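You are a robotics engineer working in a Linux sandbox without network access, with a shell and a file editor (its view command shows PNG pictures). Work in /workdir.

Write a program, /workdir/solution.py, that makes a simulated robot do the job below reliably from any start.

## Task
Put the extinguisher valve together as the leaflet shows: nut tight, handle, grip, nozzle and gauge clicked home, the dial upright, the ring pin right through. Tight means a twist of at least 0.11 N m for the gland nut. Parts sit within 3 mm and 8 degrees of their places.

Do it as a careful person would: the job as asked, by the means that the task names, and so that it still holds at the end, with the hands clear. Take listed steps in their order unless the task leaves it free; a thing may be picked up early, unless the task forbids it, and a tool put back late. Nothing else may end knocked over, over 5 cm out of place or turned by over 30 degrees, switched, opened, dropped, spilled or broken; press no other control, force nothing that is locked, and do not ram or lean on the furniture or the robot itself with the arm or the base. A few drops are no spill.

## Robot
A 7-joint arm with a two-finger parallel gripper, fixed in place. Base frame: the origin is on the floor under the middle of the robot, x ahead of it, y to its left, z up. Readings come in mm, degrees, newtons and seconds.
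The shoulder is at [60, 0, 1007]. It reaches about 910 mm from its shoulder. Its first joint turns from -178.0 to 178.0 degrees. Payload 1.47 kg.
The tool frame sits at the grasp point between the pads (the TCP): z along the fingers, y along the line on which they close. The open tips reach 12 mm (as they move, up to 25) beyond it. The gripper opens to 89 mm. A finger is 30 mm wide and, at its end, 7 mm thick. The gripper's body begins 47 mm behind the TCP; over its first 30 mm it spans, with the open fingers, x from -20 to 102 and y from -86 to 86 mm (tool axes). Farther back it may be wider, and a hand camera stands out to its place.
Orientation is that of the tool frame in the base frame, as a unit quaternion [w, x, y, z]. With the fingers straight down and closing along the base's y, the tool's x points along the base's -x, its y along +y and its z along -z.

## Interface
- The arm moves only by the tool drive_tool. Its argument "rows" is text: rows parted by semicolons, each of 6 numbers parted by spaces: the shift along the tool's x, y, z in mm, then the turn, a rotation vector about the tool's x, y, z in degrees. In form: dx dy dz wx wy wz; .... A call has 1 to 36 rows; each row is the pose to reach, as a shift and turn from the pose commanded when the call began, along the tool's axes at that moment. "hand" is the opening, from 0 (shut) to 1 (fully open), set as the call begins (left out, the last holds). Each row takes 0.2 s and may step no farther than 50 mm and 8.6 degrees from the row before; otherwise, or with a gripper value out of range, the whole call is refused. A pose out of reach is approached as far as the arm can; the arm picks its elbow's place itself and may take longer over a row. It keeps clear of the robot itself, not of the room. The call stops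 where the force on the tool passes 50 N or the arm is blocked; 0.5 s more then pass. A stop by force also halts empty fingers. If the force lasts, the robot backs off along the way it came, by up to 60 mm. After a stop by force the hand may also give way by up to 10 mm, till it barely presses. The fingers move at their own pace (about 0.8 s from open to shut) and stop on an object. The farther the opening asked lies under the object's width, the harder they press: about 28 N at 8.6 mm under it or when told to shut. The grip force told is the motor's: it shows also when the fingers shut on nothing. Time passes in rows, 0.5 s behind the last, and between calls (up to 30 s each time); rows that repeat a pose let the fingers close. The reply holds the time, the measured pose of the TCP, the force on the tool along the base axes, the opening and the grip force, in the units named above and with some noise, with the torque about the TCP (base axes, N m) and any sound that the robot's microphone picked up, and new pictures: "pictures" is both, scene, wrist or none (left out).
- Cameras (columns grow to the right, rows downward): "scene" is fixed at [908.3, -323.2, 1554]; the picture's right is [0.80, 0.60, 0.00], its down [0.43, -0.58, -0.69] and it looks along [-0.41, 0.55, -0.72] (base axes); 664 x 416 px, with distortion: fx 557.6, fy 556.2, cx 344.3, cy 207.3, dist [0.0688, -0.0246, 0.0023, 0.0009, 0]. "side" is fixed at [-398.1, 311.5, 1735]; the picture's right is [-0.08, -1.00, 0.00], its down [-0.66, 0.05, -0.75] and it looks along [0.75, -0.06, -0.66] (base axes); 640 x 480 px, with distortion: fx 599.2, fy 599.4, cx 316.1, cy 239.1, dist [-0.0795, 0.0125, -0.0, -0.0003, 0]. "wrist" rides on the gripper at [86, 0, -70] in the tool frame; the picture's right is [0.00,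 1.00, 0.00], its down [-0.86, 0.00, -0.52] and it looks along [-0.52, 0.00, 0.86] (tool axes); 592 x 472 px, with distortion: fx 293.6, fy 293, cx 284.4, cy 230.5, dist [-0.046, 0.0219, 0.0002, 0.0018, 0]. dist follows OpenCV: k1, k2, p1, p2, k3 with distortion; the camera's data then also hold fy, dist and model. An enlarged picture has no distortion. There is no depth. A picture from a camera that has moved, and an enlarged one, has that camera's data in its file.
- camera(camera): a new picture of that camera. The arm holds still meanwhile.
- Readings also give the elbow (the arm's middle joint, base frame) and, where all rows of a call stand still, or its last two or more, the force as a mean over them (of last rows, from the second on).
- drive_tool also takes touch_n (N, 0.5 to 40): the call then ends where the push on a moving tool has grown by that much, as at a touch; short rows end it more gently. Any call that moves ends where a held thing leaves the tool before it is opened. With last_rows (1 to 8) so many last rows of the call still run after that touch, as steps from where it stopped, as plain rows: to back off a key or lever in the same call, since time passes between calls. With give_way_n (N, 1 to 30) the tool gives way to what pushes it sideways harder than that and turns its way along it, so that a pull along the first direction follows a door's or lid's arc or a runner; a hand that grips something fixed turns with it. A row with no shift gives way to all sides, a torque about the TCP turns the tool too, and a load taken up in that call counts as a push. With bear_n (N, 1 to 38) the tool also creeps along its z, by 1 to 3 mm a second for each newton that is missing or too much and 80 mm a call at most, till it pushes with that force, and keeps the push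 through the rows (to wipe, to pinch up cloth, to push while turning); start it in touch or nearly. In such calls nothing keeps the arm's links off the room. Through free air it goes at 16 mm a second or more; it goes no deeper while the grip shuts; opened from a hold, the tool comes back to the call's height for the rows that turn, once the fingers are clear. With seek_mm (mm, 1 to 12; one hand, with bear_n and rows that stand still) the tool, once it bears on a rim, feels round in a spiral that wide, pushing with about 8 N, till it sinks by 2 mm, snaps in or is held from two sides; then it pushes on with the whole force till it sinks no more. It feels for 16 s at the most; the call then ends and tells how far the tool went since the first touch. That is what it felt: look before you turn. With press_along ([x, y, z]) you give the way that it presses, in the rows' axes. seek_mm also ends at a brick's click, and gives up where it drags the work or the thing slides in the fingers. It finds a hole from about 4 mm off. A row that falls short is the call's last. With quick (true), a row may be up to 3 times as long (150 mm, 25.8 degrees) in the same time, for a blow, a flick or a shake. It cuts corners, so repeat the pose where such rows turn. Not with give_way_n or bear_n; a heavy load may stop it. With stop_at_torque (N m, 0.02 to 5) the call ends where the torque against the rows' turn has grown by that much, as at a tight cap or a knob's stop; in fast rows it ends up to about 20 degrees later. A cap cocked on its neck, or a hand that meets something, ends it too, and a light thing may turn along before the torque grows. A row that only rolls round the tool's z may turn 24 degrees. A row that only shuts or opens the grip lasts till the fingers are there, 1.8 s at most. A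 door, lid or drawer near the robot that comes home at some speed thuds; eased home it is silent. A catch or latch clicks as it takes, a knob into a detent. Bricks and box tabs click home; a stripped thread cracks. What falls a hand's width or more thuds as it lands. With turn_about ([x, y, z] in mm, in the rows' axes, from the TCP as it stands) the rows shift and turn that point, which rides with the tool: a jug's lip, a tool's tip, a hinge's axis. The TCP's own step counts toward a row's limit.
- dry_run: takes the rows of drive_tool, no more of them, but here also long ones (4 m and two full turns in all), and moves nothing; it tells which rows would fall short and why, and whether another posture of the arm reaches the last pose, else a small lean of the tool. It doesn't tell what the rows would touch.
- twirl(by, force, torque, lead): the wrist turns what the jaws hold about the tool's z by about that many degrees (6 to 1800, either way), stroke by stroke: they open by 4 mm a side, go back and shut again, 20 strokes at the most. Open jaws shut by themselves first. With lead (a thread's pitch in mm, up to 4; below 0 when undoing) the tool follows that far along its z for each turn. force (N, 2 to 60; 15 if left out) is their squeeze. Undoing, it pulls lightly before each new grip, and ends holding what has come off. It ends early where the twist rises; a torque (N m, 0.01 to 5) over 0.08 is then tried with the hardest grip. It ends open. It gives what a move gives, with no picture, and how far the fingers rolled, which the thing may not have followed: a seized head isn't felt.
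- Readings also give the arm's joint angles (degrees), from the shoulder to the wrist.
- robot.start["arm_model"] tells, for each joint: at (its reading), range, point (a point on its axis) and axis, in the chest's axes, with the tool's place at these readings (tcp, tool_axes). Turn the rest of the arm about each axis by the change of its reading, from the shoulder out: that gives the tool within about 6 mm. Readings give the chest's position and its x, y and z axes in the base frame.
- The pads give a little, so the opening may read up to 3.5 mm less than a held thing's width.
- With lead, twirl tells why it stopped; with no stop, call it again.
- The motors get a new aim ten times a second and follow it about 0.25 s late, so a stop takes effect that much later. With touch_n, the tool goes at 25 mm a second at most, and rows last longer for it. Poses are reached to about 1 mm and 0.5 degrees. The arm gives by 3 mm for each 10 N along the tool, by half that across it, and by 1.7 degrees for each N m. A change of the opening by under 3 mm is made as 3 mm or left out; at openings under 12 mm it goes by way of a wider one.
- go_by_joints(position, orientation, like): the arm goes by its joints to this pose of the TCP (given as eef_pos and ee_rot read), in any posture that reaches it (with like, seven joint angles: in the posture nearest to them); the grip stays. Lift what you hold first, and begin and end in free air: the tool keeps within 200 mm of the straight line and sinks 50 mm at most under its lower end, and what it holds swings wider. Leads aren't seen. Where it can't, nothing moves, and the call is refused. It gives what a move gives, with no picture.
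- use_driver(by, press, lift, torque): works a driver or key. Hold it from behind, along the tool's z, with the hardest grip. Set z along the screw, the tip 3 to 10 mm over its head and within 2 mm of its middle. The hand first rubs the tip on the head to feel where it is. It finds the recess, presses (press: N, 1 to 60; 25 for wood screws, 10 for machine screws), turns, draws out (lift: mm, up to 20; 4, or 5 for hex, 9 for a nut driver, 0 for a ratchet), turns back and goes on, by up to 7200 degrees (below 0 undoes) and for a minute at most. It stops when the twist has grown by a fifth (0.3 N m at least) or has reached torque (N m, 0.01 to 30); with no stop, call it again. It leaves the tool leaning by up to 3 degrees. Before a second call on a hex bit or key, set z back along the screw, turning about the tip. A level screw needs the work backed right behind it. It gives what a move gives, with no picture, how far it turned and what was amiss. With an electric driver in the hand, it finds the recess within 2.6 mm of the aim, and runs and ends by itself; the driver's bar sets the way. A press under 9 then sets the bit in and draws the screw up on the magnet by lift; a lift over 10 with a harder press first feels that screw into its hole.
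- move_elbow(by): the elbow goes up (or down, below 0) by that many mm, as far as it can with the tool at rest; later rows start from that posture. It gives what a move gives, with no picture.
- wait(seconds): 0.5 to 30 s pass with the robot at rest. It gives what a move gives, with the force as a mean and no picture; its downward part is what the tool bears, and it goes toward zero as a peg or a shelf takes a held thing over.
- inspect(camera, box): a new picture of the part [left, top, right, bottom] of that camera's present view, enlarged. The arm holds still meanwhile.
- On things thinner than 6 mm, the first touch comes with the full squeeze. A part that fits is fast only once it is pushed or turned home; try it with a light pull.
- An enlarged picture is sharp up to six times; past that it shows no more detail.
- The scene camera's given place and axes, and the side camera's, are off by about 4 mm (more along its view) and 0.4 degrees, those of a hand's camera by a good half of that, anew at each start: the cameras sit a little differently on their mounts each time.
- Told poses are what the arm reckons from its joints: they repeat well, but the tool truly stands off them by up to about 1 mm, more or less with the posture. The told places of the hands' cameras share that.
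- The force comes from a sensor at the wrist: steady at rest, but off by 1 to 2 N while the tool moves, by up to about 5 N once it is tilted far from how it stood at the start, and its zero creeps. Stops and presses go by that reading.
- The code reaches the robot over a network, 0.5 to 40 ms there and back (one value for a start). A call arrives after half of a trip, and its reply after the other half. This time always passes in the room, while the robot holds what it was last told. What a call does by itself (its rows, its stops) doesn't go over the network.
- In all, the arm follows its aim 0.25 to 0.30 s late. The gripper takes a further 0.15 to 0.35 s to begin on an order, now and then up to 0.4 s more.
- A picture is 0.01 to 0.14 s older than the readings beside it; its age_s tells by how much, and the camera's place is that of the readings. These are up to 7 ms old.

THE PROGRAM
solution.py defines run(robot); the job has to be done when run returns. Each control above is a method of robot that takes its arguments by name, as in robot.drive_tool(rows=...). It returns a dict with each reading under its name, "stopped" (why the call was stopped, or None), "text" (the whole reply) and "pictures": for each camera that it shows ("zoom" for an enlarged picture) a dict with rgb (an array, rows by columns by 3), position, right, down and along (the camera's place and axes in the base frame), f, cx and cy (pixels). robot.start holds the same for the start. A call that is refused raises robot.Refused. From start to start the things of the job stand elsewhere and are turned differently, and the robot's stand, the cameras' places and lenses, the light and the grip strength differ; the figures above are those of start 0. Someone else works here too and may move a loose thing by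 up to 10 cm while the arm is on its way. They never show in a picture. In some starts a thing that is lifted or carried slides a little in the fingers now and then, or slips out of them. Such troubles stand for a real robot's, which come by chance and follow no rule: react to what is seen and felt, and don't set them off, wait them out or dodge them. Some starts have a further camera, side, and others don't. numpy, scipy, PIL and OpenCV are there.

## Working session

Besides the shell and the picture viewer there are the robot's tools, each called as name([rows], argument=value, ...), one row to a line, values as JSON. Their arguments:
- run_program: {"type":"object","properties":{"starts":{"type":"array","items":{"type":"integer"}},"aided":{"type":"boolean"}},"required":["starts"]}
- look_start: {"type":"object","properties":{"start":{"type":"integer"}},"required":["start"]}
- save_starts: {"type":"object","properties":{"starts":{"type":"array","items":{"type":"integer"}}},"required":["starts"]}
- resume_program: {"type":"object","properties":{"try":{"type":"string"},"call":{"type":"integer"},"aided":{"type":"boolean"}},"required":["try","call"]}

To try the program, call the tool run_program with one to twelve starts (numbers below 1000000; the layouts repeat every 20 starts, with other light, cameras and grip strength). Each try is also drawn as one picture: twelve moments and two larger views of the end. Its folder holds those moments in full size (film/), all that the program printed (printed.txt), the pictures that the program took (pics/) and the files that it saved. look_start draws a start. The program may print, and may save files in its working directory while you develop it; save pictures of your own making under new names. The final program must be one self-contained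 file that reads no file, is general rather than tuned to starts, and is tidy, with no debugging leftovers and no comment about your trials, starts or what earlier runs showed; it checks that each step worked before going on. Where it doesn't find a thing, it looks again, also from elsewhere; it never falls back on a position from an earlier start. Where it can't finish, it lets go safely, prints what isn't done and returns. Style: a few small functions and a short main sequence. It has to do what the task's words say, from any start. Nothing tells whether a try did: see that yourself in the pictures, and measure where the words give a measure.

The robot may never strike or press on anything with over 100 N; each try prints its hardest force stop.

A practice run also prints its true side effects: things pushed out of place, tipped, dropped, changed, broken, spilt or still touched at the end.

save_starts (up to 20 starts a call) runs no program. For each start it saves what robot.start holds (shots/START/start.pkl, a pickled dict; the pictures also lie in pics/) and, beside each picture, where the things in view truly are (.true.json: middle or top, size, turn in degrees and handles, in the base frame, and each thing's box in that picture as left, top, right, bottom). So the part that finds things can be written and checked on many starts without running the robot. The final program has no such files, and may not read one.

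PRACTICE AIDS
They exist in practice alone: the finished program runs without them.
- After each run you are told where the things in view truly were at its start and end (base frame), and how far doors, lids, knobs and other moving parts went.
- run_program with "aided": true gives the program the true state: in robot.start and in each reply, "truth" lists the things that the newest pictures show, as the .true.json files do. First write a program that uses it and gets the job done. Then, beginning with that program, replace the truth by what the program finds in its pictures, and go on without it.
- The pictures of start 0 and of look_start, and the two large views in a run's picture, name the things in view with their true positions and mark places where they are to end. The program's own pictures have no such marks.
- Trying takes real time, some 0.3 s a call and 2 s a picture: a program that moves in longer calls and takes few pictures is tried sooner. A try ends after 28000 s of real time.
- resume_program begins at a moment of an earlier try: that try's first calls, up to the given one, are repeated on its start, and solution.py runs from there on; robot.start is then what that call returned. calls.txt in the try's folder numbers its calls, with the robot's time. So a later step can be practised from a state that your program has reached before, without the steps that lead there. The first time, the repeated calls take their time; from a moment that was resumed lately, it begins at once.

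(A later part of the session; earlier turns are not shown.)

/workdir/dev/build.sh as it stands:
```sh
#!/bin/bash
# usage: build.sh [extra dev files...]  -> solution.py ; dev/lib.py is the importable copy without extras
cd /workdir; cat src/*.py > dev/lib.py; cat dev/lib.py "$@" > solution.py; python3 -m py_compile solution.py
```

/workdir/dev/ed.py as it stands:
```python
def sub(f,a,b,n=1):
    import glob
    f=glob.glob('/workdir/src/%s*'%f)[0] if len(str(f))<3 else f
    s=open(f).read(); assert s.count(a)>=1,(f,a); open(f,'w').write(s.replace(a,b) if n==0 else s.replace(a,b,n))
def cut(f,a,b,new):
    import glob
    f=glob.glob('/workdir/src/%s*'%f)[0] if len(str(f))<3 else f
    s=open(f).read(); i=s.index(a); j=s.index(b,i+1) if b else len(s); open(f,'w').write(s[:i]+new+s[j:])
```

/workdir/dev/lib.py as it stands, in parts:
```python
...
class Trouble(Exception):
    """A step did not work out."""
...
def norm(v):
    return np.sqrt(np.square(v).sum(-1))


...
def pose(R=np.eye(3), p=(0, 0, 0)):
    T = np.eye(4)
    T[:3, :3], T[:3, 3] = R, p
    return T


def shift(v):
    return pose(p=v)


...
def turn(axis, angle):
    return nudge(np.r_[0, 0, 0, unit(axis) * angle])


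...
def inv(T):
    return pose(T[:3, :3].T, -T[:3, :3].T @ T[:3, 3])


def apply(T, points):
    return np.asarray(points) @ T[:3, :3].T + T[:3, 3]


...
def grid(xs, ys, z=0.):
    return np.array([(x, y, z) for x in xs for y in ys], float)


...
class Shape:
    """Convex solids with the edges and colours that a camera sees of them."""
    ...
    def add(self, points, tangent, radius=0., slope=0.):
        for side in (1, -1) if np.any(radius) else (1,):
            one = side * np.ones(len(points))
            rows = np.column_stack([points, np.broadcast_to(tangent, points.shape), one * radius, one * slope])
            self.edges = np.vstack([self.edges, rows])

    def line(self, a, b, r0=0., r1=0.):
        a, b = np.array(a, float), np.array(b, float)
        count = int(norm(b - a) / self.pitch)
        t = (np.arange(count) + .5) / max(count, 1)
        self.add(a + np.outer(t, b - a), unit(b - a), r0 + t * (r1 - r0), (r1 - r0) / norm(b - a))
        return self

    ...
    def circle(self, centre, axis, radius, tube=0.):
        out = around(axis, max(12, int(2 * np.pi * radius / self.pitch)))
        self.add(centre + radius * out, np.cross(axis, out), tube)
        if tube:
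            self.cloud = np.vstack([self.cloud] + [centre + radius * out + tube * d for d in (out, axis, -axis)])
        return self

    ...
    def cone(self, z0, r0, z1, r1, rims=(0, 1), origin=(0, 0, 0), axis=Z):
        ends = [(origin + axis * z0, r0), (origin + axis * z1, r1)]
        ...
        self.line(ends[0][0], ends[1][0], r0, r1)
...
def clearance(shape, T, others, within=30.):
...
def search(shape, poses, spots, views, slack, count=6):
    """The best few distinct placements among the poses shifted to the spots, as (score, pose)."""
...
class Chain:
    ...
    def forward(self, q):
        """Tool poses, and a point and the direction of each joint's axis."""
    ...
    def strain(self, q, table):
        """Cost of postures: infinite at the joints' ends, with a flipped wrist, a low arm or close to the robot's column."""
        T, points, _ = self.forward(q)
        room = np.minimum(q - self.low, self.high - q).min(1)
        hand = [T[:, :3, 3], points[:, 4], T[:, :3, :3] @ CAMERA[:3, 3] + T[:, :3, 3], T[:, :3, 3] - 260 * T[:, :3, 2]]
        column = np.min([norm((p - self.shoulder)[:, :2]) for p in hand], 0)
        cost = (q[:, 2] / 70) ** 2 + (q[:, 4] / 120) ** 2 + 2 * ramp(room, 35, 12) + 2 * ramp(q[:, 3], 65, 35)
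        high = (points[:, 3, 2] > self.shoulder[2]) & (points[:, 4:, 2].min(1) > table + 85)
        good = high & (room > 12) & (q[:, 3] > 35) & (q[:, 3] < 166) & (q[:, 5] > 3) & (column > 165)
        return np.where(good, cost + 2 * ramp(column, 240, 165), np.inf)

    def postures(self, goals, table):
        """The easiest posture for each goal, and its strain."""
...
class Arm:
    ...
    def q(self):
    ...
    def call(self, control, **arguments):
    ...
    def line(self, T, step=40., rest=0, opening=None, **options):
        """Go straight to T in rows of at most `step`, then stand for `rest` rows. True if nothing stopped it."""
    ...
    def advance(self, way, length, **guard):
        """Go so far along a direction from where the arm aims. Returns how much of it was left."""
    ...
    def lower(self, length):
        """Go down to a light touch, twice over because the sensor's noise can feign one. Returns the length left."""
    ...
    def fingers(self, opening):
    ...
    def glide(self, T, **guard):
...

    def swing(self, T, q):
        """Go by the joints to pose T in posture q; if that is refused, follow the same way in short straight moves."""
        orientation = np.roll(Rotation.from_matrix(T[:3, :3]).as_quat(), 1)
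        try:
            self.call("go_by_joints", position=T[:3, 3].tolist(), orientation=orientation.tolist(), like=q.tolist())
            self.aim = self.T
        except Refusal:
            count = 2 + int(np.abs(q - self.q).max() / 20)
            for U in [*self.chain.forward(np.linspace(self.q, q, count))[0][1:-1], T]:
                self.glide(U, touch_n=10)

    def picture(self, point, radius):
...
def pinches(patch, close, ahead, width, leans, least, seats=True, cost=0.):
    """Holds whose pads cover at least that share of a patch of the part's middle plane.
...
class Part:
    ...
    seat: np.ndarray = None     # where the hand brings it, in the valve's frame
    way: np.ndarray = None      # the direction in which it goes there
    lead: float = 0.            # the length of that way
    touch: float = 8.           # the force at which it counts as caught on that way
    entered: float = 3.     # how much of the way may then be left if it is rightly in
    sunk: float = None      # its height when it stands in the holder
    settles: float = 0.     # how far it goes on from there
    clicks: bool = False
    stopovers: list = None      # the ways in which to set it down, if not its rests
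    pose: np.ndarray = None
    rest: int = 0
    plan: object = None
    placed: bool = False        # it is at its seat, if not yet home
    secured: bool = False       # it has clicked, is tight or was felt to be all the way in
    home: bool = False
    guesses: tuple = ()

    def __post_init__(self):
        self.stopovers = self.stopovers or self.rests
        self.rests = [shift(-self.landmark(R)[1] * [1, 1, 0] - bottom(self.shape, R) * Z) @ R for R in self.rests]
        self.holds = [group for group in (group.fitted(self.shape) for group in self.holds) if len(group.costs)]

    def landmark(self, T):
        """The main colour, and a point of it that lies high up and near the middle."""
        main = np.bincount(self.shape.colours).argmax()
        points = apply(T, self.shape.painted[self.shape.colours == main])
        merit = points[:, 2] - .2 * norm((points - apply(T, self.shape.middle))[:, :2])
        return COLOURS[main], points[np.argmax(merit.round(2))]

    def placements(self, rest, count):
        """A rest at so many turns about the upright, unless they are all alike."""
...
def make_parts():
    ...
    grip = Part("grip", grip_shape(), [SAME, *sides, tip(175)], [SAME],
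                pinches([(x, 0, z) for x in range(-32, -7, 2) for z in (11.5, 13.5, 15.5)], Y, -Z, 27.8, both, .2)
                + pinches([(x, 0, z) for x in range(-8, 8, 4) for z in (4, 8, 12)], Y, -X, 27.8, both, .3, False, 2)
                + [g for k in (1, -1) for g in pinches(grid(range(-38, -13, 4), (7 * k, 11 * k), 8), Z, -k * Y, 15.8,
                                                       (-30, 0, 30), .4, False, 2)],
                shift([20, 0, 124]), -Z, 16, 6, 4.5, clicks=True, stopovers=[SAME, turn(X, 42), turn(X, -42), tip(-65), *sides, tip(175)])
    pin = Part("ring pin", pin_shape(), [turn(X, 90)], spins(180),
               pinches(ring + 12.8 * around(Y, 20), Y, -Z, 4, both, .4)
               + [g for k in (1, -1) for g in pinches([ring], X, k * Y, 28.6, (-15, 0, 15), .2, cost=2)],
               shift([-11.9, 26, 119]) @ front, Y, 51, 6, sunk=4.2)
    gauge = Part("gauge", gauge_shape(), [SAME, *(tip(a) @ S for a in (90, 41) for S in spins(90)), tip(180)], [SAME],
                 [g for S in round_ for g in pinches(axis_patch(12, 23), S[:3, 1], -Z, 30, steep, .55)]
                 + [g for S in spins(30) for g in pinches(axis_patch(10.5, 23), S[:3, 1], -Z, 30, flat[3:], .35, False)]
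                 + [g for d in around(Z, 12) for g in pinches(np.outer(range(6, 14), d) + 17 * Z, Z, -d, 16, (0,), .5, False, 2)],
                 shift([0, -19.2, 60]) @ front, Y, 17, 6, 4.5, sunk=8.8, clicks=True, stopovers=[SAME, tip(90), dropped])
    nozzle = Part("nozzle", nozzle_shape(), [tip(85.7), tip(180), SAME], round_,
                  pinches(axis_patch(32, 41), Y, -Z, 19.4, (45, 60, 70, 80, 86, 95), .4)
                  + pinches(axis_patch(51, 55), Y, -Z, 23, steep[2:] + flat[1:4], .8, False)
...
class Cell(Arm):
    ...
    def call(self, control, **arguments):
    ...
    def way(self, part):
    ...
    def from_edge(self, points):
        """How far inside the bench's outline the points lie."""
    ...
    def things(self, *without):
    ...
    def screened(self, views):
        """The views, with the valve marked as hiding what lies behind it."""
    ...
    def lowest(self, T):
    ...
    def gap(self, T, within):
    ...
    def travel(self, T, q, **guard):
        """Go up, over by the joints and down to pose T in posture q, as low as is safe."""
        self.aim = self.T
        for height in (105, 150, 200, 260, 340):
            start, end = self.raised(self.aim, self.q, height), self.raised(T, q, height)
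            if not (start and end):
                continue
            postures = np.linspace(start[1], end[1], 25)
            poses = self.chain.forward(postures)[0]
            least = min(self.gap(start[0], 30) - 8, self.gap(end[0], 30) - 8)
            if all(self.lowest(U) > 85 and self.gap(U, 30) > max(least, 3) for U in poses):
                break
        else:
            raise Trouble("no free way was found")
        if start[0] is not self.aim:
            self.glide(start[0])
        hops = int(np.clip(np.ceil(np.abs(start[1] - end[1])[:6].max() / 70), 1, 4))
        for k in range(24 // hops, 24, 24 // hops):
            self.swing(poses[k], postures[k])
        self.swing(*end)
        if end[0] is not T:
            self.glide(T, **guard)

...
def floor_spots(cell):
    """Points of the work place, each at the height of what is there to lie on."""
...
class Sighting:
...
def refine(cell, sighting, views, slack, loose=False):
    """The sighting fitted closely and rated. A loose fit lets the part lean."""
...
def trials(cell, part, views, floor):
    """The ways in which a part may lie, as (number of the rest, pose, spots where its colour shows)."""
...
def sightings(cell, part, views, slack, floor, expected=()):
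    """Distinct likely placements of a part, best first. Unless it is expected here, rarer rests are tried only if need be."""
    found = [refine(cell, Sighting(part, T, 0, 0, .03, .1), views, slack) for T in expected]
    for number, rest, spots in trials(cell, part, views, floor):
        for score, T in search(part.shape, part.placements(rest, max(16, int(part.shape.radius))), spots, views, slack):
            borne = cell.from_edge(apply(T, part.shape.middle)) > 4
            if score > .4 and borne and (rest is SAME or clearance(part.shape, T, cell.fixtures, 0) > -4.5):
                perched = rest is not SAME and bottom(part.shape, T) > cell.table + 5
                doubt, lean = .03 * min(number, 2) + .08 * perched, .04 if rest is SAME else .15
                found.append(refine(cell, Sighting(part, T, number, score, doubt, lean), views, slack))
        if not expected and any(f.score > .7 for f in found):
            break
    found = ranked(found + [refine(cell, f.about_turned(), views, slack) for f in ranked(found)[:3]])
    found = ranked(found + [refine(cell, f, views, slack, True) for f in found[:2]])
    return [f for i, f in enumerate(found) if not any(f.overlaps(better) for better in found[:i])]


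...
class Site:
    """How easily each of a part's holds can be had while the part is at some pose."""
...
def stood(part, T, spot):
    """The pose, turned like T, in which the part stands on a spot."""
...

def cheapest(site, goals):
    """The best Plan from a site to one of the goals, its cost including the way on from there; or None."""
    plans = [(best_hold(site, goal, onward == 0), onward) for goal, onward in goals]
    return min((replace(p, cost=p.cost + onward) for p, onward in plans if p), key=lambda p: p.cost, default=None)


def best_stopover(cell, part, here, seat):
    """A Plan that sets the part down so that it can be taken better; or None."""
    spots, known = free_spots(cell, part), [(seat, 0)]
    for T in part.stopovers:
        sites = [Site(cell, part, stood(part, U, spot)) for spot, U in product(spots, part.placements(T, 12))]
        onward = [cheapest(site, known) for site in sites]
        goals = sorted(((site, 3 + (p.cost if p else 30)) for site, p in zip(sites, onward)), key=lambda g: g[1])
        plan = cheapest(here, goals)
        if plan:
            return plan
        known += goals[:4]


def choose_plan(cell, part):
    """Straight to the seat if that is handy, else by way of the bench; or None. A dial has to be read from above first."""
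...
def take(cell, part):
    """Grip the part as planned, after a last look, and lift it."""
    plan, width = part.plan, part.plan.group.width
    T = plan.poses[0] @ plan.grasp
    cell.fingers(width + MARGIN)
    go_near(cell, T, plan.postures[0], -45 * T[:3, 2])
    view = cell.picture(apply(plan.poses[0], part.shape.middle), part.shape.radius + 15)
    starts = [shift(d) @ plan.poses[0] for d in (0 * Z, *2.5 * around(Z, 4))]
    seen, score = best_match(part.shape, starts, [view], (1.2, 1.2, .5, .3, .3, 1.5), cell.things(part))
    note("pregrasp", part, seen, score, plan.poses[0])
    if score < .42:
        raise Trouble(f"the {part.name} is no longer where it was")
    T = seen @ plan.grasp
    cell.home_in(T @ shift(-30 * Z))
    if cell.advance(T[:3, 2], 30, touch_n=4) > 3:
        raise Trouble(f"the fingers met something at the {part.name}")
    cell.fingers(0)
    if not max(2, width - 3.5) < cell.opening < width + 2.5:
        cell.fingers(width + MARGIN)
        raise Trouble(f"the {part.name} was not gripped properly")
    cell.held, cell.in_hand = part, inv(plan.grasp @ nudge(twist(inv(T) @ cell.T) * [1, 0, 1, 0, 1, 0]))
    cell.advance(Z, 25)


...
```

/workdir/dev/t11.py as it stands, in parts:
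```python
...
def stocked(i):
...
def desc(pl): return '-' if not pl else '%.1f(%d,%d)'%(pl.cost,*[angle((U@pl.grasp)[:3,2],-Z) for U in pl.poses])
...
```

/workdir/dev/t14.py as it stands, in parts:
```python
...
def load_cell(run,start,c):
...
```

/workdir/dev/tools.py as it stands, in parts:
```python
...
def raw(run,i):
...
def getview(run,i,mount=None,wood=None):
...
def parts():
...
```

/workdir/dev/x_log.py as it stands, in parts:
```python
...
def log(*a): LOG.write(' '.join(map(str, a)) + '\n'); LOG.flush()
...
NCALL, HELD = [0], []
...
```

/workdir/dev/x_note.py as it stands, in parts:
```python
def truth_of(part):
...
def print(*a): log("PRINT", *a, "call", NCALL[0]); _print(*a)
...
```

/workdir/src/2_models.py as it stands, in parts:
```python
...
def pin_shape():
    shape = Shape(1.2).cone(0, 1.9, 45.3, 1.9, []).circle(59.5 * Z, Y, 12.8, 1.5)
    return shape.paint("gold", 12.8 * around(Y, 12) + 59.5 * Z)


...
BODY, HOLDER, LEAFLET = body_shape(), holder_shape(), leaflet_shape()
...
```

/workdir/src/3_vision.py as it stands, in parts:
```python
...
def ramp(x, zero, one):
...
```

```bash
cd /workdir && dev/py - <<'E'
from ed import *
sub(5,"norm((points - apply(T, self.shape.middle))[:, :2])","norm((points - points.mean(0))[:, :2])")
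E
bash dev/build.sh dev/x_log.py dev/x_note.py; grep -h "DROPPED" runs/033_start1[59]/log.txt | cut -c1-70; grep -n "CHECKPOINT ring\|PLAN ring" runs/033_start19/log.txt | head -8;  grep -n "picture 19[5-8]" runs/033_start19/log.txt; V=1 dev/py dev/t16.py 33 1 727 196 5
```

```text
DROPPED spring [504.0, 392.0, 757.0] 90 call 75
DROPPED stem [725.0, 163.0, 772.0] 0 call 156
DROPPED gland nut [521.0, 129.0, 758.0] 0 call 239
DROPPED handle [513.0, 419.0, 768.0] 90 call 337
DROPPED grip [426.0, 397.0, 764.0] 90 call 474
DROPPED ring pin [405.0, 468.0, 752.0] 90 call 582
DROPPED gauge [445.0, 436.0, 765.0] 90 call 718
DROPPED nozzle [448.0, 428.0, 759.0] 86 call 853
DROPPED spring [675.0, 30.0, 757.0] 90 call 77
DROPPED stem [671.0, 3.0, 757.0] 98 call 158
DROPPED gland nut [694.0, 11.0, 758.0] 0 call 252
DROPPED handle [402.0, 440.0, 767.0] 90 call 355
DROPPED grip [335.0, 354.0, 758.0] 0 call 468
DROPPED ring pin [423.0, 362.0, 752.0] 90 call 559
DROPPED gauge [366.0, 324.0, 765.0] 90 call 1057
DROPPED nozzle [517.0, 232.0, 759.0] 86 call 1216
613:CHECKPOINT ring pin 537
621:PLAN ring pin rest 0 SEAT 3.0 w 4 tilts [13, 89] at [127.  19.  40.] call 544
649:CHECKPOINT ring pin 567
692:CHECKPOINT ring pin 608
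703:PLAN ring pin rest 0 SEAT 10.9 w 28.6 tilts [0, 0] at [-113.  -87.    2.] call 618
732:CHECKPOINT ring pin 641
765:PLAN ring pin rest 0 SEAT 9.8 w 28.6 tilts [0, 0] at [ 23. -56.   2.] call 673
805:CHECKPOINT ring pin 705
829:    729 [picture 195]
832:    732 [picture 196]
834:    734 [picture 197]
840:    739 [picture 198]
{'name': 'ring pin', 'centre': [384.0, 268.0, 752.0], 'size': [31.0, 4.0, 75.0], 'yaw': -134.0, 'tilt': 90, 'foot_top_z': [750.0, 754.0]}
rest 0 67 [('0.94', [-2.0, -1.0, -1.0], np.float64(0.0)), ('0.75', [-32.0, 33.0, -1.0], np.float64(0.0)), ('0.74', [-15.0, -8.0, -1.0], np.float64(0.0)), ('0.73', [-16.0, 39.0, -1.0], np.float64(0.0)), ('0.73', [-40.0, 15.0, -1.0], np.float64(0.0)), ('0.72', [8.0, 15.0, -1.0], np.float64(0.0))]
ring pin 0 0.81 [-30.5  31.8  -0.8] tilt 90.0
ring pin 0 0.79 [-38.9  15.1  -0.8] tilt 90.0
ring pin 0 0.79 [-15.9  36.9  -0.8] tilt 90.0
ring pin 0 0.77 [ 6.4 14.7 -0.8] tilt 90.0
```

View /workdir/v/a.png

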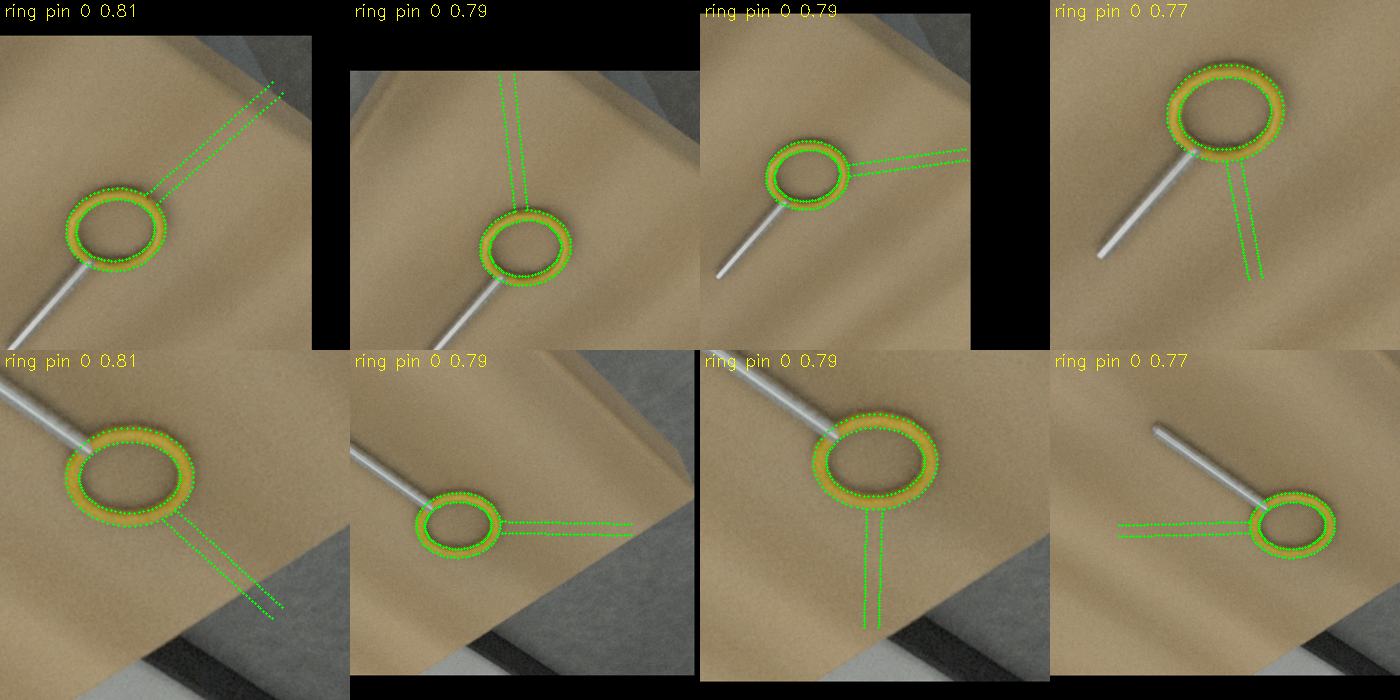

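```bash
cd /workdir && cat > /tmp/a.py <<'E'
from tools import *
import lib
from lib import *
from t14 import load_cell
run,start,c,k,pi=map(int,sys.argv[1:6])
cell=load_cell(run,start,c); part=cell.parts[pi]
views=cell.screened([getview((run,start),j,cell.mount,cell.wood) for j in (k,k+1)])
t=[t for t in views[0].raw['truth'] if 'pin' in t['name']][0]; middle=np.array(t['centre'])
floor=floor_spots(cell); floor=floor[norm((floor-middle)[:,:2])<part.shape.radius+20]
for n,rest,spots in trials(cell,part,views,floor):
    for s,T in search(part.shape,part.placements(rest,max(16,int(part.shape.radius))),spots,views,2.4):
        r=refine(cell,Sighting(part,T,0,0,0,0),views,2.4)
        print('%.2f'%s,(apply(T,part.shape.middle)-middle).round(0),'%.2f'%r.score,(r.middle-middle).round(0),cell.from_edge(apply(T,part.shape.middle)).round())
r=refine(cell,Sighting(part,part.pose,0,0,0,0),views,2.4); print('prior',(apply(part.pose,part.shape.middle)-middle).round(),r.score,(r.middle-middle).round())
print(apply(inv(cell.valve),middle),cell.from_edge(middle))
E
dev/py /tmp/a.py 33 1 727 196 5;  dev/py /tmp/a.py 33 19 705 196 5; sed -n 1,244p src/1_geometry.py | sed -n 95,244p
```

```text
0.94 [-2. -1. -1.] 0.74 [-2. -1. -1.] 65.0
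0.75 [-32.  33.  -1.] 0.81 [-30.  32.  -1.] 28.0
0.74 [-15.  -8.  -1.] 0.65 [-15.  -8.  -1.] 50.0
0.73 [-16.  39.  -1.] 0.79 [-16.  37.  -1.] 35.0
0.73 [-40.  15.  -1.] 0.79 [-39.  15.  -1.] 33.0
0.72 [ 8. 15. -1.] 0.77 [ 6. 15. -1.] 68.0
prior [-10.  -9.  -1.] 0.2746833259689397 [-9. -9. -1.]
[-202.99 -124.48    2.47] 66.52259521180298
0.94 [ 1.  1. -1.] 0.90 [ 1. -0. -1.] 46.0
0.81 [ 7. 35. -1.] 0.77 [ 7. 34. -1.] 74.0
0.77 [-34.  22.  -1.] 0.79 [-32.  22.  -1.] 36.0
0.75 [11. 12. -1.] 0.87 [12. 12. -1.] 61.0
0.73 [-21.  41.  -1.] 0.74 [-20.  39.  -1.] 59.0
0.71 [-19.  -2.  -1.] 0.79 [-18.  -2.  -1.] 30.0
    return [turn(Z, a) for a in np.arange(0, end, step)]


def around(axis, count):
    F = frame(axis, np.eye(3)[np.argmin(np.abs(axis))])
    a = (np.arange(count) + .5) * 2 * np.pi / count
    return np.outer(np.cos(a), F[:3, 0]) + np.outer(np.sin(a), F[:3, 1])


def grid(xs, ys, z=0.):
    return np.array([(x, y, z) for x in xs for y in ys], float)


# ---------------------------------------------------------------- solid models

def rect(x0, x1, y0, y1, bevel=0):
    if not bevel:
        return [(x0, y0), (x1, y0), (x1, y1), (x0, y1)]
    return [(x0 + bevel, y0), (x1 - bevel, y0), (x1, y0 + bevel), (x1, y1 - bevel),
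            (x1 - bevel, y1), (x0 + bevel, y1), (x0, y1 - bevel), (x0, y0 + bevel)]


class Shape:
    """Convex solids with the edges and colours that a camera sees of them."""

    def __init__(self, pitch=1.5):
        self.pitch = pitch
        self.edges = np.zeros((0, 8))      # point, tangent, radius of a round outline, its slope
        self.cloud = np.zeros((0, 3))
        self.solids = []
        self.painted, self.colours = np.zeros((0, 3)), np.zeros(0, int)

    def add(self, points, tangent, radius=0., slope=0.):
        for side in (1, -1) if np.any(radius) else (1,):
            one = side * np.ones(len(points))
            rows = np.column_stack([points, np.broadcast_to(tangent, points.shape), one * radius, one * slope])
            self.edges = np.vstack([self.edges, rows])

    def line(self, a, b, r0=0., r1=0.):
        a, b = np.array(a, float), np.array(b, float)
        count = int(norm(b - a) / self.pitch)
        t = (np.arange(count) + .5) / max(count, 1)
        self.add(a + np.outer(t, b - a), unit(b - a), r0 + t * (r1 - r0), (r1 - r0) / norm(b - a))
        return self

    def path(self, *points):
            self.line(a, b)
        return self

    def circle(self, centre, axis, radius, tube=0.):
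        out = around(axis, max(12, int(2 * np.pi * radius / self.pitch)))
        self.add(centre + radius * out, np.cross(axis, out), tube)
        if tube:
            self.cloud = np.vstack([self.cloud] + [centre + radius * out + tube * d for d in (out, axis, -axis)])
        return self

    def solid(self, foot, top):
        planes = ConvexHull(np.vstack([foot, top])).equations
        self.solids.append(planes[np.unique(planes.round(3), axis=0, return_index=True)[1]])
        ends = [(c, np.roll(c, 1, 0)) for c in (foot, top)] + [(foot, top)]
        lines = [np.linspace(a, b, int(norm(b - a) / (2.5 * self.pitch)) + 1, endpoint=False)
                 for starts, stops in ends for a, b in zip(starts, stops)]
        self.cloud = np.vstack([self.cloud, (foot + top).mean(0) / 2] + lines)

    def prism(self, outline, low, high, axis=2):
        foot, top = (np.insert(np.array(outline, float), axis, v, axis=1) for v in (low, high))
        self.solid(foot, top)
        self.path(*foot, foot[0]).path(*top, top[0])
        for a, b in zip(foot, top):
            self.line(a, b)
        return self

    def cone(self, z0, r0, z1, r1, rims=(0, 1), origin=(0, 0, 0), axis=Z):
        ends = [(origin + axis * z0, r0), (origin + axis * z1, r1)]
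        self.solid(*(c + r * around(axis, 14) for c, r in ends))
        self.line(ends[0][0], ends[1][0], r0, r1)
        for i in rims:
            self.circle(ends[i][0], axis, ends[i][1])
        return self

    def paint(self, colour, points):
        self.painted = np.vstack([self.painted, points])
        self.colours = np.r_[self.colours, [COLOURS.index(colour)] * len(points)]
        return self

    @cached_property
    def planes(self):
        most = max(map(len, self.solids))
        return np.array([np.resize(s, (most, 4)) for s in self.solids], np.float32).transpose(1, 0, 2)

    @cached_property
    def middle(self):
        return (self.cloud.min(0) + self.cloud.max(0)) / 2

    @cached_property
    def radius(self):
        return norm(self.cloud - self.middle).max()

    def heights(self, points):
        """Height of each point over each face: faces x solids x points."""
        return self.planes[..., :3] @ points.T.astype(np.float32) + self.planes[..., 3:]

    def contains(self, points):
        return self.heights(points).max(0).min(0) < 0

    def distances(self, points, moves, within):
        """Least distance to the points, up to `within`, after each of some moves of them all."""
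        reach = within + norm(moves).max()
        heights = self.heights(points[norm(points - self.middle) < self.radius + reach])
        solids, near = np.nonzero(heights.max(0) < reach)
        rises = self.planes[..., :3] @ moves.T.astype(np.float32)
        return (heights[:, solids, near, None] + rises[:, solids]).max(0).min(0, initial=within)

    def hides(self, points, eye, shrink):
        start = self.heights(points) + shrink
        rate = self.heights(eye[None]) + shrink - start
        t = -start / np.where(np.abs(rate) < 1e-6, 1e-6, rate)
        enter = np.maximum(np.where(rate < 0, t, 0).max(0), 0)
        return (enter < np.where(rate >= 0, t, 1 - 18 / norm(eye - points)).min(0)).any(0)

    def outline(self, eye, most):
        edges = self.edges[np.linspace(0, len(self.edges) - 1, min(most, len(self.edges))).astype(int)]
        side = unit(np.cross(edges[:, 3:6], eye - edges[:, :3]))
        return edges[:, :3] + edges[:, 6:7] * side, edges[:, 3:6] + edges[:, 7:8] * side


def bottom(shape, T):
    return (shape.cloud @ T[2, :3]).min() + T[2, 3]


def foremost(shape, T, way):
    """The middle of what stands out farthest in a direction on a placed shape."""
    cloud = apply(T, shape.cloud)
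    return cloud[cloud @ way > (cloud @ way).max() - 1].mean(0)


def clearances(shape, T, moves, others, within):
    """Least gap, up to `within`, between other placed shapes and a placed shape after each of some moves."""
    gaps = np.full(len(moves), float(within))
    for other, U in others:
        D = inv(U) @ T
        if norm(apply(D, shape.middle) - other.middle) < shape.radius + other.radius + within + norm(moves).max():
            gaps = np.minimum(gaps, other.distances(apply(D, shape.cloud), moves @ U[:3, :3], within))
            gaps = np.minimum(gaps, shape.distances(apply(inv(D), other.cloud), -moves @ T[:3, :3], within))
    return gaps


def clearance(shape, T, others, within=30.):
    return clearances(shape, T, np.zeros((1, 3)), others, within)[0]Traceback (most recent call last):
  File "/tmp/a.py", line 14, in <module>
    r=refine(cell,Sighting(part,part.pose,0,0,0,0),views,2.4); print('prior',(apply(part.pose,part.shape.middle)-middle).round(),r.score,(r.middle-middle).round())
  File "/workdir/dev/lib.py", line 1186, in refine
    T, score = matched(sighting.part.shape, sighting.pose, views, play, cell.fixtures[2:], slack=slack)
               ~~~~~~~^^^^^^^^^^^^^^^^^^^^^^^^^^^^^^^^^^^^^^^^^^^^^^^^^^^^^^^^^^^^^^^^^^^^^^^^^^^^^^^^^
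  File "/workdir/dev/lib.py", line 582, in matched
    T, edges = fit(shape, T, views, play, others, axes, tolerance=slack / 4)
               ~~~^^^^^^^^^^^^^^^^^^^^^^^^^^^^^^^^^^^^^^^^^^^^^^^^^^^^^^^^^^
  File "/workdir/dev/lib.py", line 525, in fit
    F = shift(apply(T, shape.middle)) if axes is None else axes
              ~~~~~^^^^^^^^^^^^^^^^^
  File "/workdir/dev/lib.py", line 82, in apply
    return np.asarray(points) @ T[:3, :3].T + T[:3, 3]
                                ~^^^^^^^^
TypeError: 'NoneType' object is not subscriptable
```

```bash
cd /workdir && cat dev/t11.py dev/t12.py; cat dev/mock.py | head -70
```

```text
import sys,time; sys.path.insert(0,'/workdir/dev')
from tools import *
from lib import *
import os
def stocked(i):
    f=f'/workdir/v/stock{i}.pkl'
    if not os.path.exists(f):
        cell,vs,truth=offline(i);find_fixtures(cell,vs);take_stock(cell,vs);d={}
        for p in cell.parts:
            c=[v for k,v in truth.items() if p.name.split()[-1] in k and not k.startswith('tap')][0]['centre']
            g=min(p.guesses,key=lambda g:norm(g.middle-c));d[p.name]=g.pose,g.rest
        pickle.dump(dict(parts=d,valve=cell.valve,outline=cell.outline,fixtures=[T for _,T in cell.fixtures],strangers=[T for _,T in cell.strangers]),open(f,'wb'))
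    I=pickle.load(open(f,'rb'));cell=Cell(FakeRobot(i));cell.valve,cell.outline=I['valve'],I['outline']
    cell.fixtures=list(zip((BODY,LEAFLET,HOLDER),I['fixtures']));cell.strangers=[(BONNET.shape,T) for T in I['strangers']]
    for p in cell.parts: p.pose,p.rest=I['parts'][p.name]
    return cell
def desc(pl): return '-' if not pl else '%.1f(%d,%d)'%(pl.cost,*[angle((U@pl.grasp)[:3,2],-Z) for U in pl.poses])
if __name__=='__main__':
  for i in map(int,sys.argv[1:]):
    cell=stocked(i);t=time.time();o='%2d'%i
    for p in cell.parts:
        here,seat=Site(cell,p,p.pose),Site(cell,p,cell.valve@p.seat,1.5*p.clicks*cell.way(p))
        pl=best_hold(here,seat,True);o+='|%s %s'%(p.name.split()[-1][:3],desc(pl))
        if not pl or pl.cost>9: o+=' S'+desc(best_stopover(cell,p,here,seat))
        p.pose=cell.valve@shift(p.settles*p.way)@p.seat;p.home=True
    print(o,'%ds'%(time.time()-t),flush=True)
import sys,time; sys.path.insert(0,'/workdir/dev')
from t11 import *
def route(cell,p):
    seat=Site(cell,p,cell.valve@p.seat);o=''
    for k in range(4):
        here=Site(cell,p,p.pose);pl=best_hold(here,seat,True)
        if pl and (p.name!='gauge' or p.pose[2,2]>.9): return o+desc(pl)
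        pl=best_stopover(cell,p,here,seat)
        if not pl: return o+'FAIL'
        U=pl.poses[1];n=int(np.argmin([abs(U[2,2]-r[2,2]) if len(p.symmetries)>2 or p.name=="gauge" else angle(U[2,:3],r[2,:3]) for r in p.rests]));o+='%s>r%d '%(desc(pl),n)
        if angle(U[2,:3],p.rests[n][2,:3])>15 and p.name=='grip': U=shift(apply(U,p.shape.middle)*[1,1,0]+cell.table*Z)@frame(Z,U[:3,0])@shift(-p.shape.middle*[1,1,0]);o+='fall '
        p.pose=shift((cell.table-bottom(p.shape,U))*Z)@U
    return o+'LOOP'
if __name__=='__main__':
  rng=np.random.default_rng(int(sys.argv[1]))
  cell=stocked(int(sys.argv[1]))
  for p in cell.parts:
    if len(sys.argv)<3 or p.name.split()[-1] in sys.argv[2:]:
      for n,r in enumerate(p.rests):
        if p.name=='gauge' and n in (2,3,4,6,7,8): continue
        o='';t=time.time()
        for k in range(2):
            while True:
                p.pose=cell.valve@shift([rng.uniform(-200,280),rng.uniform(-170,100),0])@turn(Z,rng.uniform(0,360))@r
                if clearance(p.shape,p.pose,cell.things(p))>10: break
            o+=' || '+route(cell,p)
        print(p.name,n,o,'%ds'%(time.time()-t),flush=True)
    p.pose=cell.valve@shift(p.settles*p.way)@p.seat;p.home=True
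"""Kinematic mock: runs the job's flow offline with vision replaced by the stocked poses."""
import sys, time, traceback, builtins
from t11 import *
import lib
class Mock(FakeRobot):
    def __init__(s, i):
        super().__init__(i); s.chain = Chain(s.start); s.q = np.array(s.start["joint angles"]); s.w = 89.; s.cell = None; s.n = 0; s.short = 0
        s.Tc = pose(Rotation.from_quat(np.roll(s.start["ee_rot"], -1)).as_matrix(), s.start["eef_pos"]); s.worst = (99, "")
    def reply(s, **k):
        s.n += 1
        return dict({"eef_pos": s.Tc[:3, 3], "ee_rot": np.roll(Rotation.from_matrix(s.Tc[:3, :3]).as_quat(), 1), "joint angles": s.q, "gripper_width": s.w, "force": [0, 0, 0], "stopped": None}, **k)
    def drive_tool(s, rows, hand=None, **o):
        R = np.array([[float(v) for v in r.split()] for r in rows.split(";")]); d = np.diff(np.vstack([np.zeros(6), R]), axis=0)
        assert len(R) <= 36 and norm(d[:, :3]).max() <= 50 and norm(d[:, 3:]).max() <= 8.6
        s.Tc = s.Tc @ nudge(R[-1]); q, ok = s.chain.solve([s.Tc], s.q); s.q = q[0]
        if not ok[0]: s.short += 1; print("   out of reach", [f.name for f in traceback.extract_stack()[-7:-3]])
        if hand is not None:
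            caller = [f.name for f in traceback.extract_stack()]
            s.w = hand * 89 if hand > 0 or "take" not in caller else [p for p in s.cell.parts if not p.home][0].plan.group.width
        clicks = "press" in [f.name for f in traceback.extract_stack()] and (not s.cell.held or not TIPS or s.cell.held.name == "grip")
        return s.reply(heard="snap" if clicks else None)
    def go_by_joints(s, position, orientation, like):
        s.Tc = pose(Rotation.from_quat(np.roll(orientation, -1)).as_matrix(), position); s.q = np.array(like); return s.reply()
    def twirl(s, **k): return s.reply(stopped="torque")
TIPS = "tips" in sys.argv
lib.note = lambda *a: a[0] == 'plan' and 'v' in sys.argv and print('  plan', a[1].name, a[1].plan.seating, desc(a[1].plan))
lib.find_valve = lambda cell: None
lib.take_stock = lambda cell, side: None
lib.fit = lambda shape, T, *a, **k: (T, .9)
lib.matched = lambda shape, T, *a, **k: (T, .9)
class V: T = SAME
lib.coloured = lambda *a: np.zeros(1)
lib.Arm.picture = lambda self, p, r: V()
def locate(cell, part):
    if part.name == "grip" and part.plan: pass
    part.pose = shift(max(0, cell.table - bottom(part.shape, part.pose)) * Z) @ part.pose if bottom(part.shape, part.pose) > cell.table - .5 or 1 else part.pose
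    if part.plan: part.pose = shift((cell.table - bottom(part.shape, part.pose)) * Z) @ part.pose
    for side in (-50, 50): cell.look(apply(part.pose, part.shape.middle), 40, side, 52, 190 + part.shape.radius, subject=part)
lib.locate = locate
for i in [int(a) for a in sys.argv[1:] if a.isdigit()]:
    cell = stocked(i); robot = cell.robot = Mock(i); robot.cell = cell; lib.Cell = lambda r: cell; t = time.time()
    try: lib.run(robot)
    except Exception: print(traceback.format_exc()[-300:])
    print(i, "".join("01"[int(p.home)] for p in cell.parts), robot.n, "calls %ds" % (time.time() - t), flush=True)
```

```bash
cd /workdir && cp -r src /tmp/src_before && dev/py - <<'E'
from ed import *
# safe fallback
sub(4,'''    def swing(self, T, q):
        """Go by the joints to pose T in posture q; if that is refused, follow the same way in short straight moves."""
        orientation = np.roll(Rotation.from_matrix(T[:3, :3]).as_quat(), 1)
        try:
            self.call("go_by_joints", position=T[:3, 3].tolist(), orientation=orientation.tolist(), like=q.tolist())
            self.aim = self.T
        except Refusal:
            count = 2 + int(np.abs(q - self.q).max() / 20)
            for U in [*self.chain.forward(np.linspace(self.q, q, count))[0][1:-1], T]:
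                self.glide(U, touch_n=10)
''','''    def swing(self, way, q):
        """Go by the joints to the last pose of a way, in posture q; if that is refused, follow the way in straight moves."""
        position, orientation = way[-1][:3, 3], np.roll(Rotation.from_matrix(way[-1][:3, :3]).as_quat(), 1)
        try:
            self.call("go_by_joints", position=position.tolist(), orientation=orientation.tolist(), like=q.tolist())
            self.aim = self.T
        except Refusal:
            for T in way[2::3]:
                self.glide(T, touch_n=10)
''')
sub(6,'''        hops = int(np.clip(np.ceil(np.abs(start[1] - end[1])[:6].max() / 70), 1, 4))
        for k in range(24 // hops, 24, 24 // hops):
            self.swing(poses[k], postures[k])
        self.swing(*end)
''','''        poses[-1], hop = end[0], 36 // int(np.clip(np.ceil(np.abs(start[1] - end[1])[:6].max() / 70), 1, 4))
        for k in range(hop, 37, hop):
            self.swing(poses[k - hop + 1:k + 1], postures[k])
''')
sub(6,"postures = np.linspace(start[1], end[1], 25)","postures = np.linspace(start[1], end[1], 37)")
sub(2,'''    shape = Shape(1.2).cone(0, 1.9, 45.3, 1.9, []).circle(59.5 * Z, Y, 12.8, 1.5)
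''','''    """The rod's edges count double, since they alone tell which way the pin points."""
    shape = Shape(1.2).cone(0, 1.9, 45.3, 1.9, []).line(0 * Z, 45.3 * Z, 1.9, 1.9).circle(59.5 * Z, Y, 12.8, 1.5)
''')
sub(7,"part.placements(rest, max(16, int(part.shape.radius)))","part.placements(rest, part.headings)")
sub(5,'''    stopovers: list = None      # the ways in which to set it down, if not its rests
''','''    stopovers: list = None      # the ways in which to set it down, if not its rests
    headings: int = 0       # in how many directions to try it when looking for it
''')
sub(5,'''        self.stopovers = self.stopovers or self.rests
''','''        self.stopovers, self.headings = self.stopovers or self.rests, self.headings or max(16, int(self.shape.radius))
''')
sub(5,'''               + [g for k in (1, -1) for g in pinches([ring], X, k * Y, 28.6, (-15, 0, 15), .2, cost=2)],
               shift([-11.9, 26, 119]) @ front, Y, 51, 6, sunk=4.2)''','''               + [g for k in (1, -1) for g in pinches([ring + 2 * k * Y], X, k * Y, 28.6, (-15, 0, 15), .9, cost=2)]
               + [g for k in (1, -1) for g in pinches([ring], X, k * Y, 28.6, (0,), .2, False, 2)],
               shift([-11.9, 26, 119]) @ front, Y, 51, 6, sunk=4.2, headings=90)''')
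sub(8,'''def cheapest(site, goals):''','''def ledges(cell, part):
    """Poses in which the pin lies on the holder with its ring over the edge, where the fingers can reach below it."""
    flat = [S @ shift((reach - 53, aside, 19.7)) @ turn(Y, 90) @ turn(Z, 90)
            for S, reach in zip(spins(90), (55, 85, 55, 85)) for aside in (-30, 0, 30)]
    poses = [T @ U for shape, T in cell.fixtures if shape is HOLDER for U in flat]
    return [T for T in poses if clearance(part.shape, T, cell.things(part)[3:], 5) > 4]


def cheapest(site, goals):''')
sub(8,'''        sites = [Site(cell, part, stood(part, U, spot)) for spot, U in product(spots, part.placements(T, 12))]
''','''        places = [stood(part, U, spot) for spot, U in product(spots, part.placements(T, 12))]
        sites = [Site(cell, part, U) for U in (ledges(cell, part) if part.name == "ring pin" else places)]
''')
sub(9,'''        raise Trouble(f"the fingers met something at the {part.name}")
    cell.fingers(0)
''','''        raise Trouble(f"the fingers met something at the {part.name}")
    if part.name == "ring pin" and not plan.group.seats:       # lying flat, it is caught only with the tips right down
        cell.lower(2)
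    cell.fingers(0)
''')
E
bash dev/build.sh dev/x_log.py dev/x_note.py; dev/py dev/t16.py 33 1 727 196 5; dev/py dev/t16.py 33 19 705 196 5
cat > /tmp/b.py <<'E'
from t11 import *
for i in range(20):
    cell=stocked(i);o='%2d'%i
    for p in cell.parts:
        pl=choose_plan(cell,p);o+='|%s %.0f q6 %s'%(p.name.split()[-1][:3],pl.cost,','.join('%d'%q[5] for q in pl.postures)) if pl else '|-'
        if pl and max(q[0] for q in pl.postures)>100: o+=' q1 %d'%max(q[0] for q in pl.postures)
        p.pose=cell.valve@shift(p.settles*p.way)@p.seat;p.home=True
    print(o,flush=True)
E
time dev/py /tmp/b.py
```

```text
{'name': 'ring pin', 'centre': [384.0, 268.0, 752.0], 'size': [31.0, 4.0, 75.0], 'yaw': -134.0, 'tilt': 90, 'foot_top_z': [750.0, 754.0]}
ring pin 0 0.89 [-2.  -1.6 -0.6] tilt 90.0
ring pin 0 0.73 [-30.5  31.8  -0.7] tilt 90.0
ring pin 0 0.70 [ 6.1 12.  -0.7] tilt 90.0
ring pin 0 0.69 [-17.4  36.8  -0.8] tilt 90.0
ring pin 0 0.60 [-17.2  -9.   -0.6] tilt 90.0
ring pin 0 0.58 [-40.6  20.4  -0.6] tilt 90.0
{'name': 'ring pin', 'centre': [502.0, 116.0, 752.0], 'size': [31.0, 4.0, 75.0], 'yaw': -154.0, 'tilt': 90, 'foot_top_z': [750.0, 754.0]}
ring pin 0 0.91 [ 0.8 -1.4 -0.6] tilt 90.0
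ring pin 0 0.83 [12.5 13.6 -0.7] tilt 90.0
ring pin 0 0.70 [-13.2  -3.7  -0.6] tilt 90.0
ring pin 0 0.70 [ 7.6 33.9 -0.9] tilt 90.0
ring pin 0 0.70 [-32.   21.9  -0.6] tilt 90.0
ring pin 0 0.64 [-16.6  40.3  -0.7] tilt 90.0
nozzle 0 0.40 [34.9  1.  24.4] tilt 85.7
 0|spr 1 q6 62,63|ste 2 q6 15,79|nut 2 q6 35,62|han 5 q6 86,86|gri 3 q6 32,66|pin 3 q6 52,77|gau 2 q6 10,63|noz 2 q6 68,76
 1|spr 0 q6 56,59|ste 1 q6 36,34|nut 2 q6 35,58|han 6 q6 10,90|gri 3 q6 36,63|pin 3 q6 52,79|gau 2 q6 16,80|noz 2 q6 67,81
 2|spr 0 q6 49,52|ste 1 q6 48,52|nut 2 q6 34,50|han 4 q6 92,87|gri 4 q6 27,56|pin 3 q6 59,86|gau 2 q6 80,70|noz 3 q6 26,67
 3|spr 17 q6 37,43|ste 1 q6 46,48|nut 3 q6 59,82|han 11 q6 65,52|gri 5 q6 26,52|pin 4 q6 76,90|gau 3 q6 76,67|noz 3 q6 62,56
 4|spr 0 q6 49,56|ste 1 q6 34,56|nut 2 q6 44,54|han 5 q6 89,67|gri 3 q6 35,59|pin 3 q6 67,80|gau 3 q6 9,68|noz 3 q6 23,82
 5|spr 0 q6 33,52|ste 1 q6 33,52|nut 2 q6 30,50|han 6 q6 20,84|gri 3 q6 31,55|pin 4 q6 84,84|gau 2 q6 65,68|noz 3 q6 25,81
 6|spr 1 q6 47,70|ste 1 q6 54,49|nut 2 q6 28,48|han 6 q6 98,73|gri 4 q6 18,53|pin 4 q6 87,87|gau 4 q6 89,76|noz 3 q6 63,56
 7|spr 0 q6 51,49|ste 1 q6 41,49|nut 3 q6 28,48|han 5 q6 93,86|gri 3 q6 28,53|pin 4 q6 73,89|gau 2 q6 41,77|noz 9 q6 29,27
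 8|spr 0 q6 48,52|ste 1 q6 42,52|nut 2 q6 29,50|han 5 q6 37,73|gri 4 q6 27,55|pin 3 q6 74,85|gau 6 q6 69,76|noz 5 q6 65,85
 9|spr 0 q6 37,57|ste 1 q6 60,57|nut 2 q6 36,56|han 11 q6 52,47|gri 3 q6 32,61|pin 3 q6 48,81|gau 3 q6 25,70|noz 4 q6 34,71
10|spr 0 q6 33,49|ste 1 q6 44,49|nut 3 q6 47,68|han 8 q6 74,79|gri 4 q6 27,53|pin 4 q6 86,89|gau 2 q6 15,79|noz 3 q6 75,78
11|spr 0 q6 43,49|ste 1 q6 35,49|nut 3 q6 44,68|han 4 q6 78,77|gri 4 q6 20,53|pin 5 q6 85,89|gau 4 q6 92,78|noz 3 q6 100,110
12|spr 14 q6 32,48|ste 1 q6 36,52|nut 2 q6 29,51|han 5 q6 99,82|gri 3 q6 25,56|pin 3 q6 69,83|gau 2 q6 56,45|noz 12 q6 37,28
13|spr 0 q6 34,57|ste 1 q6 45,58|nut 2 q6 29,56|han 6 q6 8,82|gri 3 q6 28,61|pin 3 q6 48,79|gau 14 q6 52,102|noz 13 q6 63,26
14|spr 0 q6 33,52|ste 1 q6 49,52|nut 2 q6 36,50|han 7 q6 86,96|gri 3 q6 30,56|pin 4 q6 85,84|gau 5 q6 77,74|noz 3 q6 14,59
15|spr 0 q6 30,53|ste 1 q6 63,53|nut 2 q6 33,51|han 6 q6 78,71|gri 3 q6 26,56|pin 3 q6 71,83|gau 4 q6 78,17|noz 9 q6 46,28
16|spr 0 q6 40,54|ste 1 q6 37,54|nut 2 q6 35,53|han 11 q6 56,47|gri 3 q6 31,58|pin 4 q6 65,81|gau 2 q6 19,67|noz 3 q6 62,82
17|spr 0 q6 31,50|ste 1 q6 33,50|nut 3 q6 47,69|han 7 q6 90,64|gri 3 q6 28,54|pin 4 q6 80,87|gau 4 q6 48,72|noz 12 q6 35,23
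18|spr 1 q6 46,67|ste 1 q6 34,49|nut 3 q6 46,65|han 7 q6 64,75|gri 5 q6 27,53|pin 3 q6 67,88|gau 4 q6 80,74|noz 2 q6 82,91
19|spr 0 q6 50,56|ste 1 q6 37,56|nut 2 q6 29,55|han 7 q6 75,90|gri 3 q6 26,60|pin 3 q6 71,80|gau 2 q6 13,66|noz 2 q6 82,90
real	3m39.789s
user	3m38.450s
sys	0m0.233s
```

```bash
cd /workdir && dev/py - <<'E'
from ed import *
sub(4,'''        high = (points[:, 3, 2] > self.shoulder[2]) & (points[:, 4:, 2].min(1) > table + 85)
''','''        cost += 2.5 * ramp(q[:, 5], 25, 3) + 4 * ramp(np.abs(q[:, 0]), 100, 135)
        high = (points[:, 3, 2] > self.shoulder[2]) & (points[:, 4:, 2].min(1) > table + 85)
''')
E
bash dev/build.sh dev/x_log.py dev/x_note.py
cat > /tmp/c.py <<'E'
from t11 import *
rng=np.random.default_rng(1)
for i in map(int,sys.argv[1:]):
    cell=stocked(i)
    for p in cell.parts[:5]: p.pose=cell.valve@shift(p.settles*p.way)@p.seat;p.home=True
    p=cell.parts[5];o='%2d'%i;t=time.time()
    for k in range(3):
        while True:
            p.pose=cell.valve@shift([rng.uniform(-200,280),rng.uniform(-170,100),0])@turn(Z,rng.uniform(0,360))@p.rests[0]
            if clearance(p.shape,p.pose,cell.things(p))>10: break
        o+=' ||'
        for j in range(3):
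            pl=choose_plan(cell,p)
            o+=' '+desc(pl)
            if not pl: break
            o+=' ring in tool %s'%apply(inv(pl.grasp),59.5*Z).round(0)[[0,2]]
            if pl.seating: break
            p.pose=pl.poses[1]
    print(o,'%ds'%(time.time()-t),flush=True)
E
dev/py /tmp/c.py 0 1 3 7 12 14 16 19
```

```text
 0 || - || 20.1(0,0) ring in tool [-10.  24.] 6.0(0,0) ring in tool [10. 19.] || 20.1(0,0) ring in tool [-10.  24.] 6.0(0,0) ring in tool [10. 19.] 3s
 1 || 20.1(0,0) ring in tool [10. 24.] 6.0(0,0) ring in tool [10. 19.] || 20.1(0,0) ring in tool [10. 24.] 6.0(0,0) ring in tool [10. 19.] || 20.1(0,0) ring in tool [10. 24.] 6.0(0,0) ring in tool [10. 19.] 3s
 3 || 20.8(0,0) ring in tool [-10.  24.] 6.0(0,0) ring in tool [10. 19.] || 20.1(0,0) ring in tool [10. 24.] 6.0(0,0) ring in tool [10. 19.] || 20.1(0,0) ring in tool [-10.  24.] 6.0(0,0) ring in tool [10. 19.] 3s
 7 || 21.9(0,0) ring in tool [10. 24.] 6.0(0,0) ring in tool [10. 19.] || 22.6(0,0) ring in tool [10. 24.] 6.0(0,0) ring in tool [10. 19.] || 20.6(0,0) ring in tool [10. 24.] 6.0(0,0) ring in tool [10. 19.] 2s
12 || 20.1(0,0) ring in tool [10. 24.] 6.0(0,0) ring in tool [10. 19.] || 20.5(0,0) ring in tool [10. 24.] 6.0(0,0) ring in tool [10. 19.] || 20.1(0,0) ring in tool [10. 24.] 6.0(0,0) ring in tool [10. 19.] 3s
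14 || 22.0(0,0) ring in tool [ 6. 24.] 6.0(0,0) ring in tool [10. 19.] || 20.1(0,0) ring in tool [10. 24.] 6.0(0,0) ring in tool [10. 19.] || 21.2(0,0) ring in tool [10. 24.] 6.0(0,0) ring in tool [10. 19.] 3s
16 || 20.1(0,0) ring in tool [10. 24.] 6.0(0,0) ring in tool [10. 19.] || 20.1(0,0) ring in tool [10. 24.] 6.0(0,0) ring in tool [10. 19.] || 20.1(0,0) ring in tool [-10.  24.] 6.1(0,0) ring in tool [10. 19.] 3s
19 || 20.4(0,0) ring in tool [10. 24.] 6.0(0,0) ring in tool [10. 19.] || 20.1(0,0) ring in tool [10. 24.] 6.0(0,0) ring in tool [10. 19.] || 21.6(0,0) ring in tool [-10.  24.] 6.0(0,0) ring in tool [10. 19.] 3s
```

```bash
cd /workdir && cat > dev/x_drop.py <<'E'
_take, DROPPED = take, set()
def take(cell, part):
    _take(cell, part)
    if part.name in DROPPED: return
    DROPPED.add(part.name)
    rng = np.random.default_rng(int(abs(cell.valve[0, 3]) * 100) + len(DROPPED) + 100)
    spots = apply(cell.valve, grid(range(-220, 261, 20), range(-120, 101, 20))); spots = spots[cell.from_edge(spots) > 85]
    room = np.min([norm(spots[:, None, :2] - apply(T, shape.cloud[::4])[:, :2]).min(1) for shape, T in cell.things(part)], 0)
    spot = spots[np.argmax(np.minimum(room, part.shape.radius + 25) + rng.uniform(0, 15, len(spots)))]
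    Us = [stood(part, pose(Rotation.random(random_state=rng).as_matrix()), spot + 20 * Z) for _ in range(160)]
    if part.name in ("gauge", "gland nut"): Us.sort(key=lambda U: U[2, 2])
    if part.name in ("stem",): Us.sort(key=lambda U: abs(U[2, 2] - .2))
    hands = [U @ inv(cell.in_hand) for U in Us]
    q, s = cell.chain.postures(hands, cell.table)
    ok = [i for i in range(160) if s[i] < 5 and cell.lowest(hands[i]) > 10 and cell.gap(hands[i], 20) >= 15]
    if not ok: return
    cell.travel(hands[ok[0]], q[ok[0]]); cell.fingers(min(88, cell.opening + 25)); cell.advance(Z, 90)
    t = truth_of(part); log("DROPPED", part.name, apply(inv(cell.valve), t["centre"]).round(), t.get("tilt"), "call", NCALL[0]); cell.fingers(0)
E
bash dev/build.sh dev/x_log.py dev/x_note.py dev/x_drop.py; (dev/py dev/mock.py 3 16 & dev/py dev/mock.py 12 7; wait)
```

```text
12 11111111 284 calls 34s
3 11111111 336 calls 40s
7 11111111 255 calls 22s
16 11111111 258 calls 16s
```

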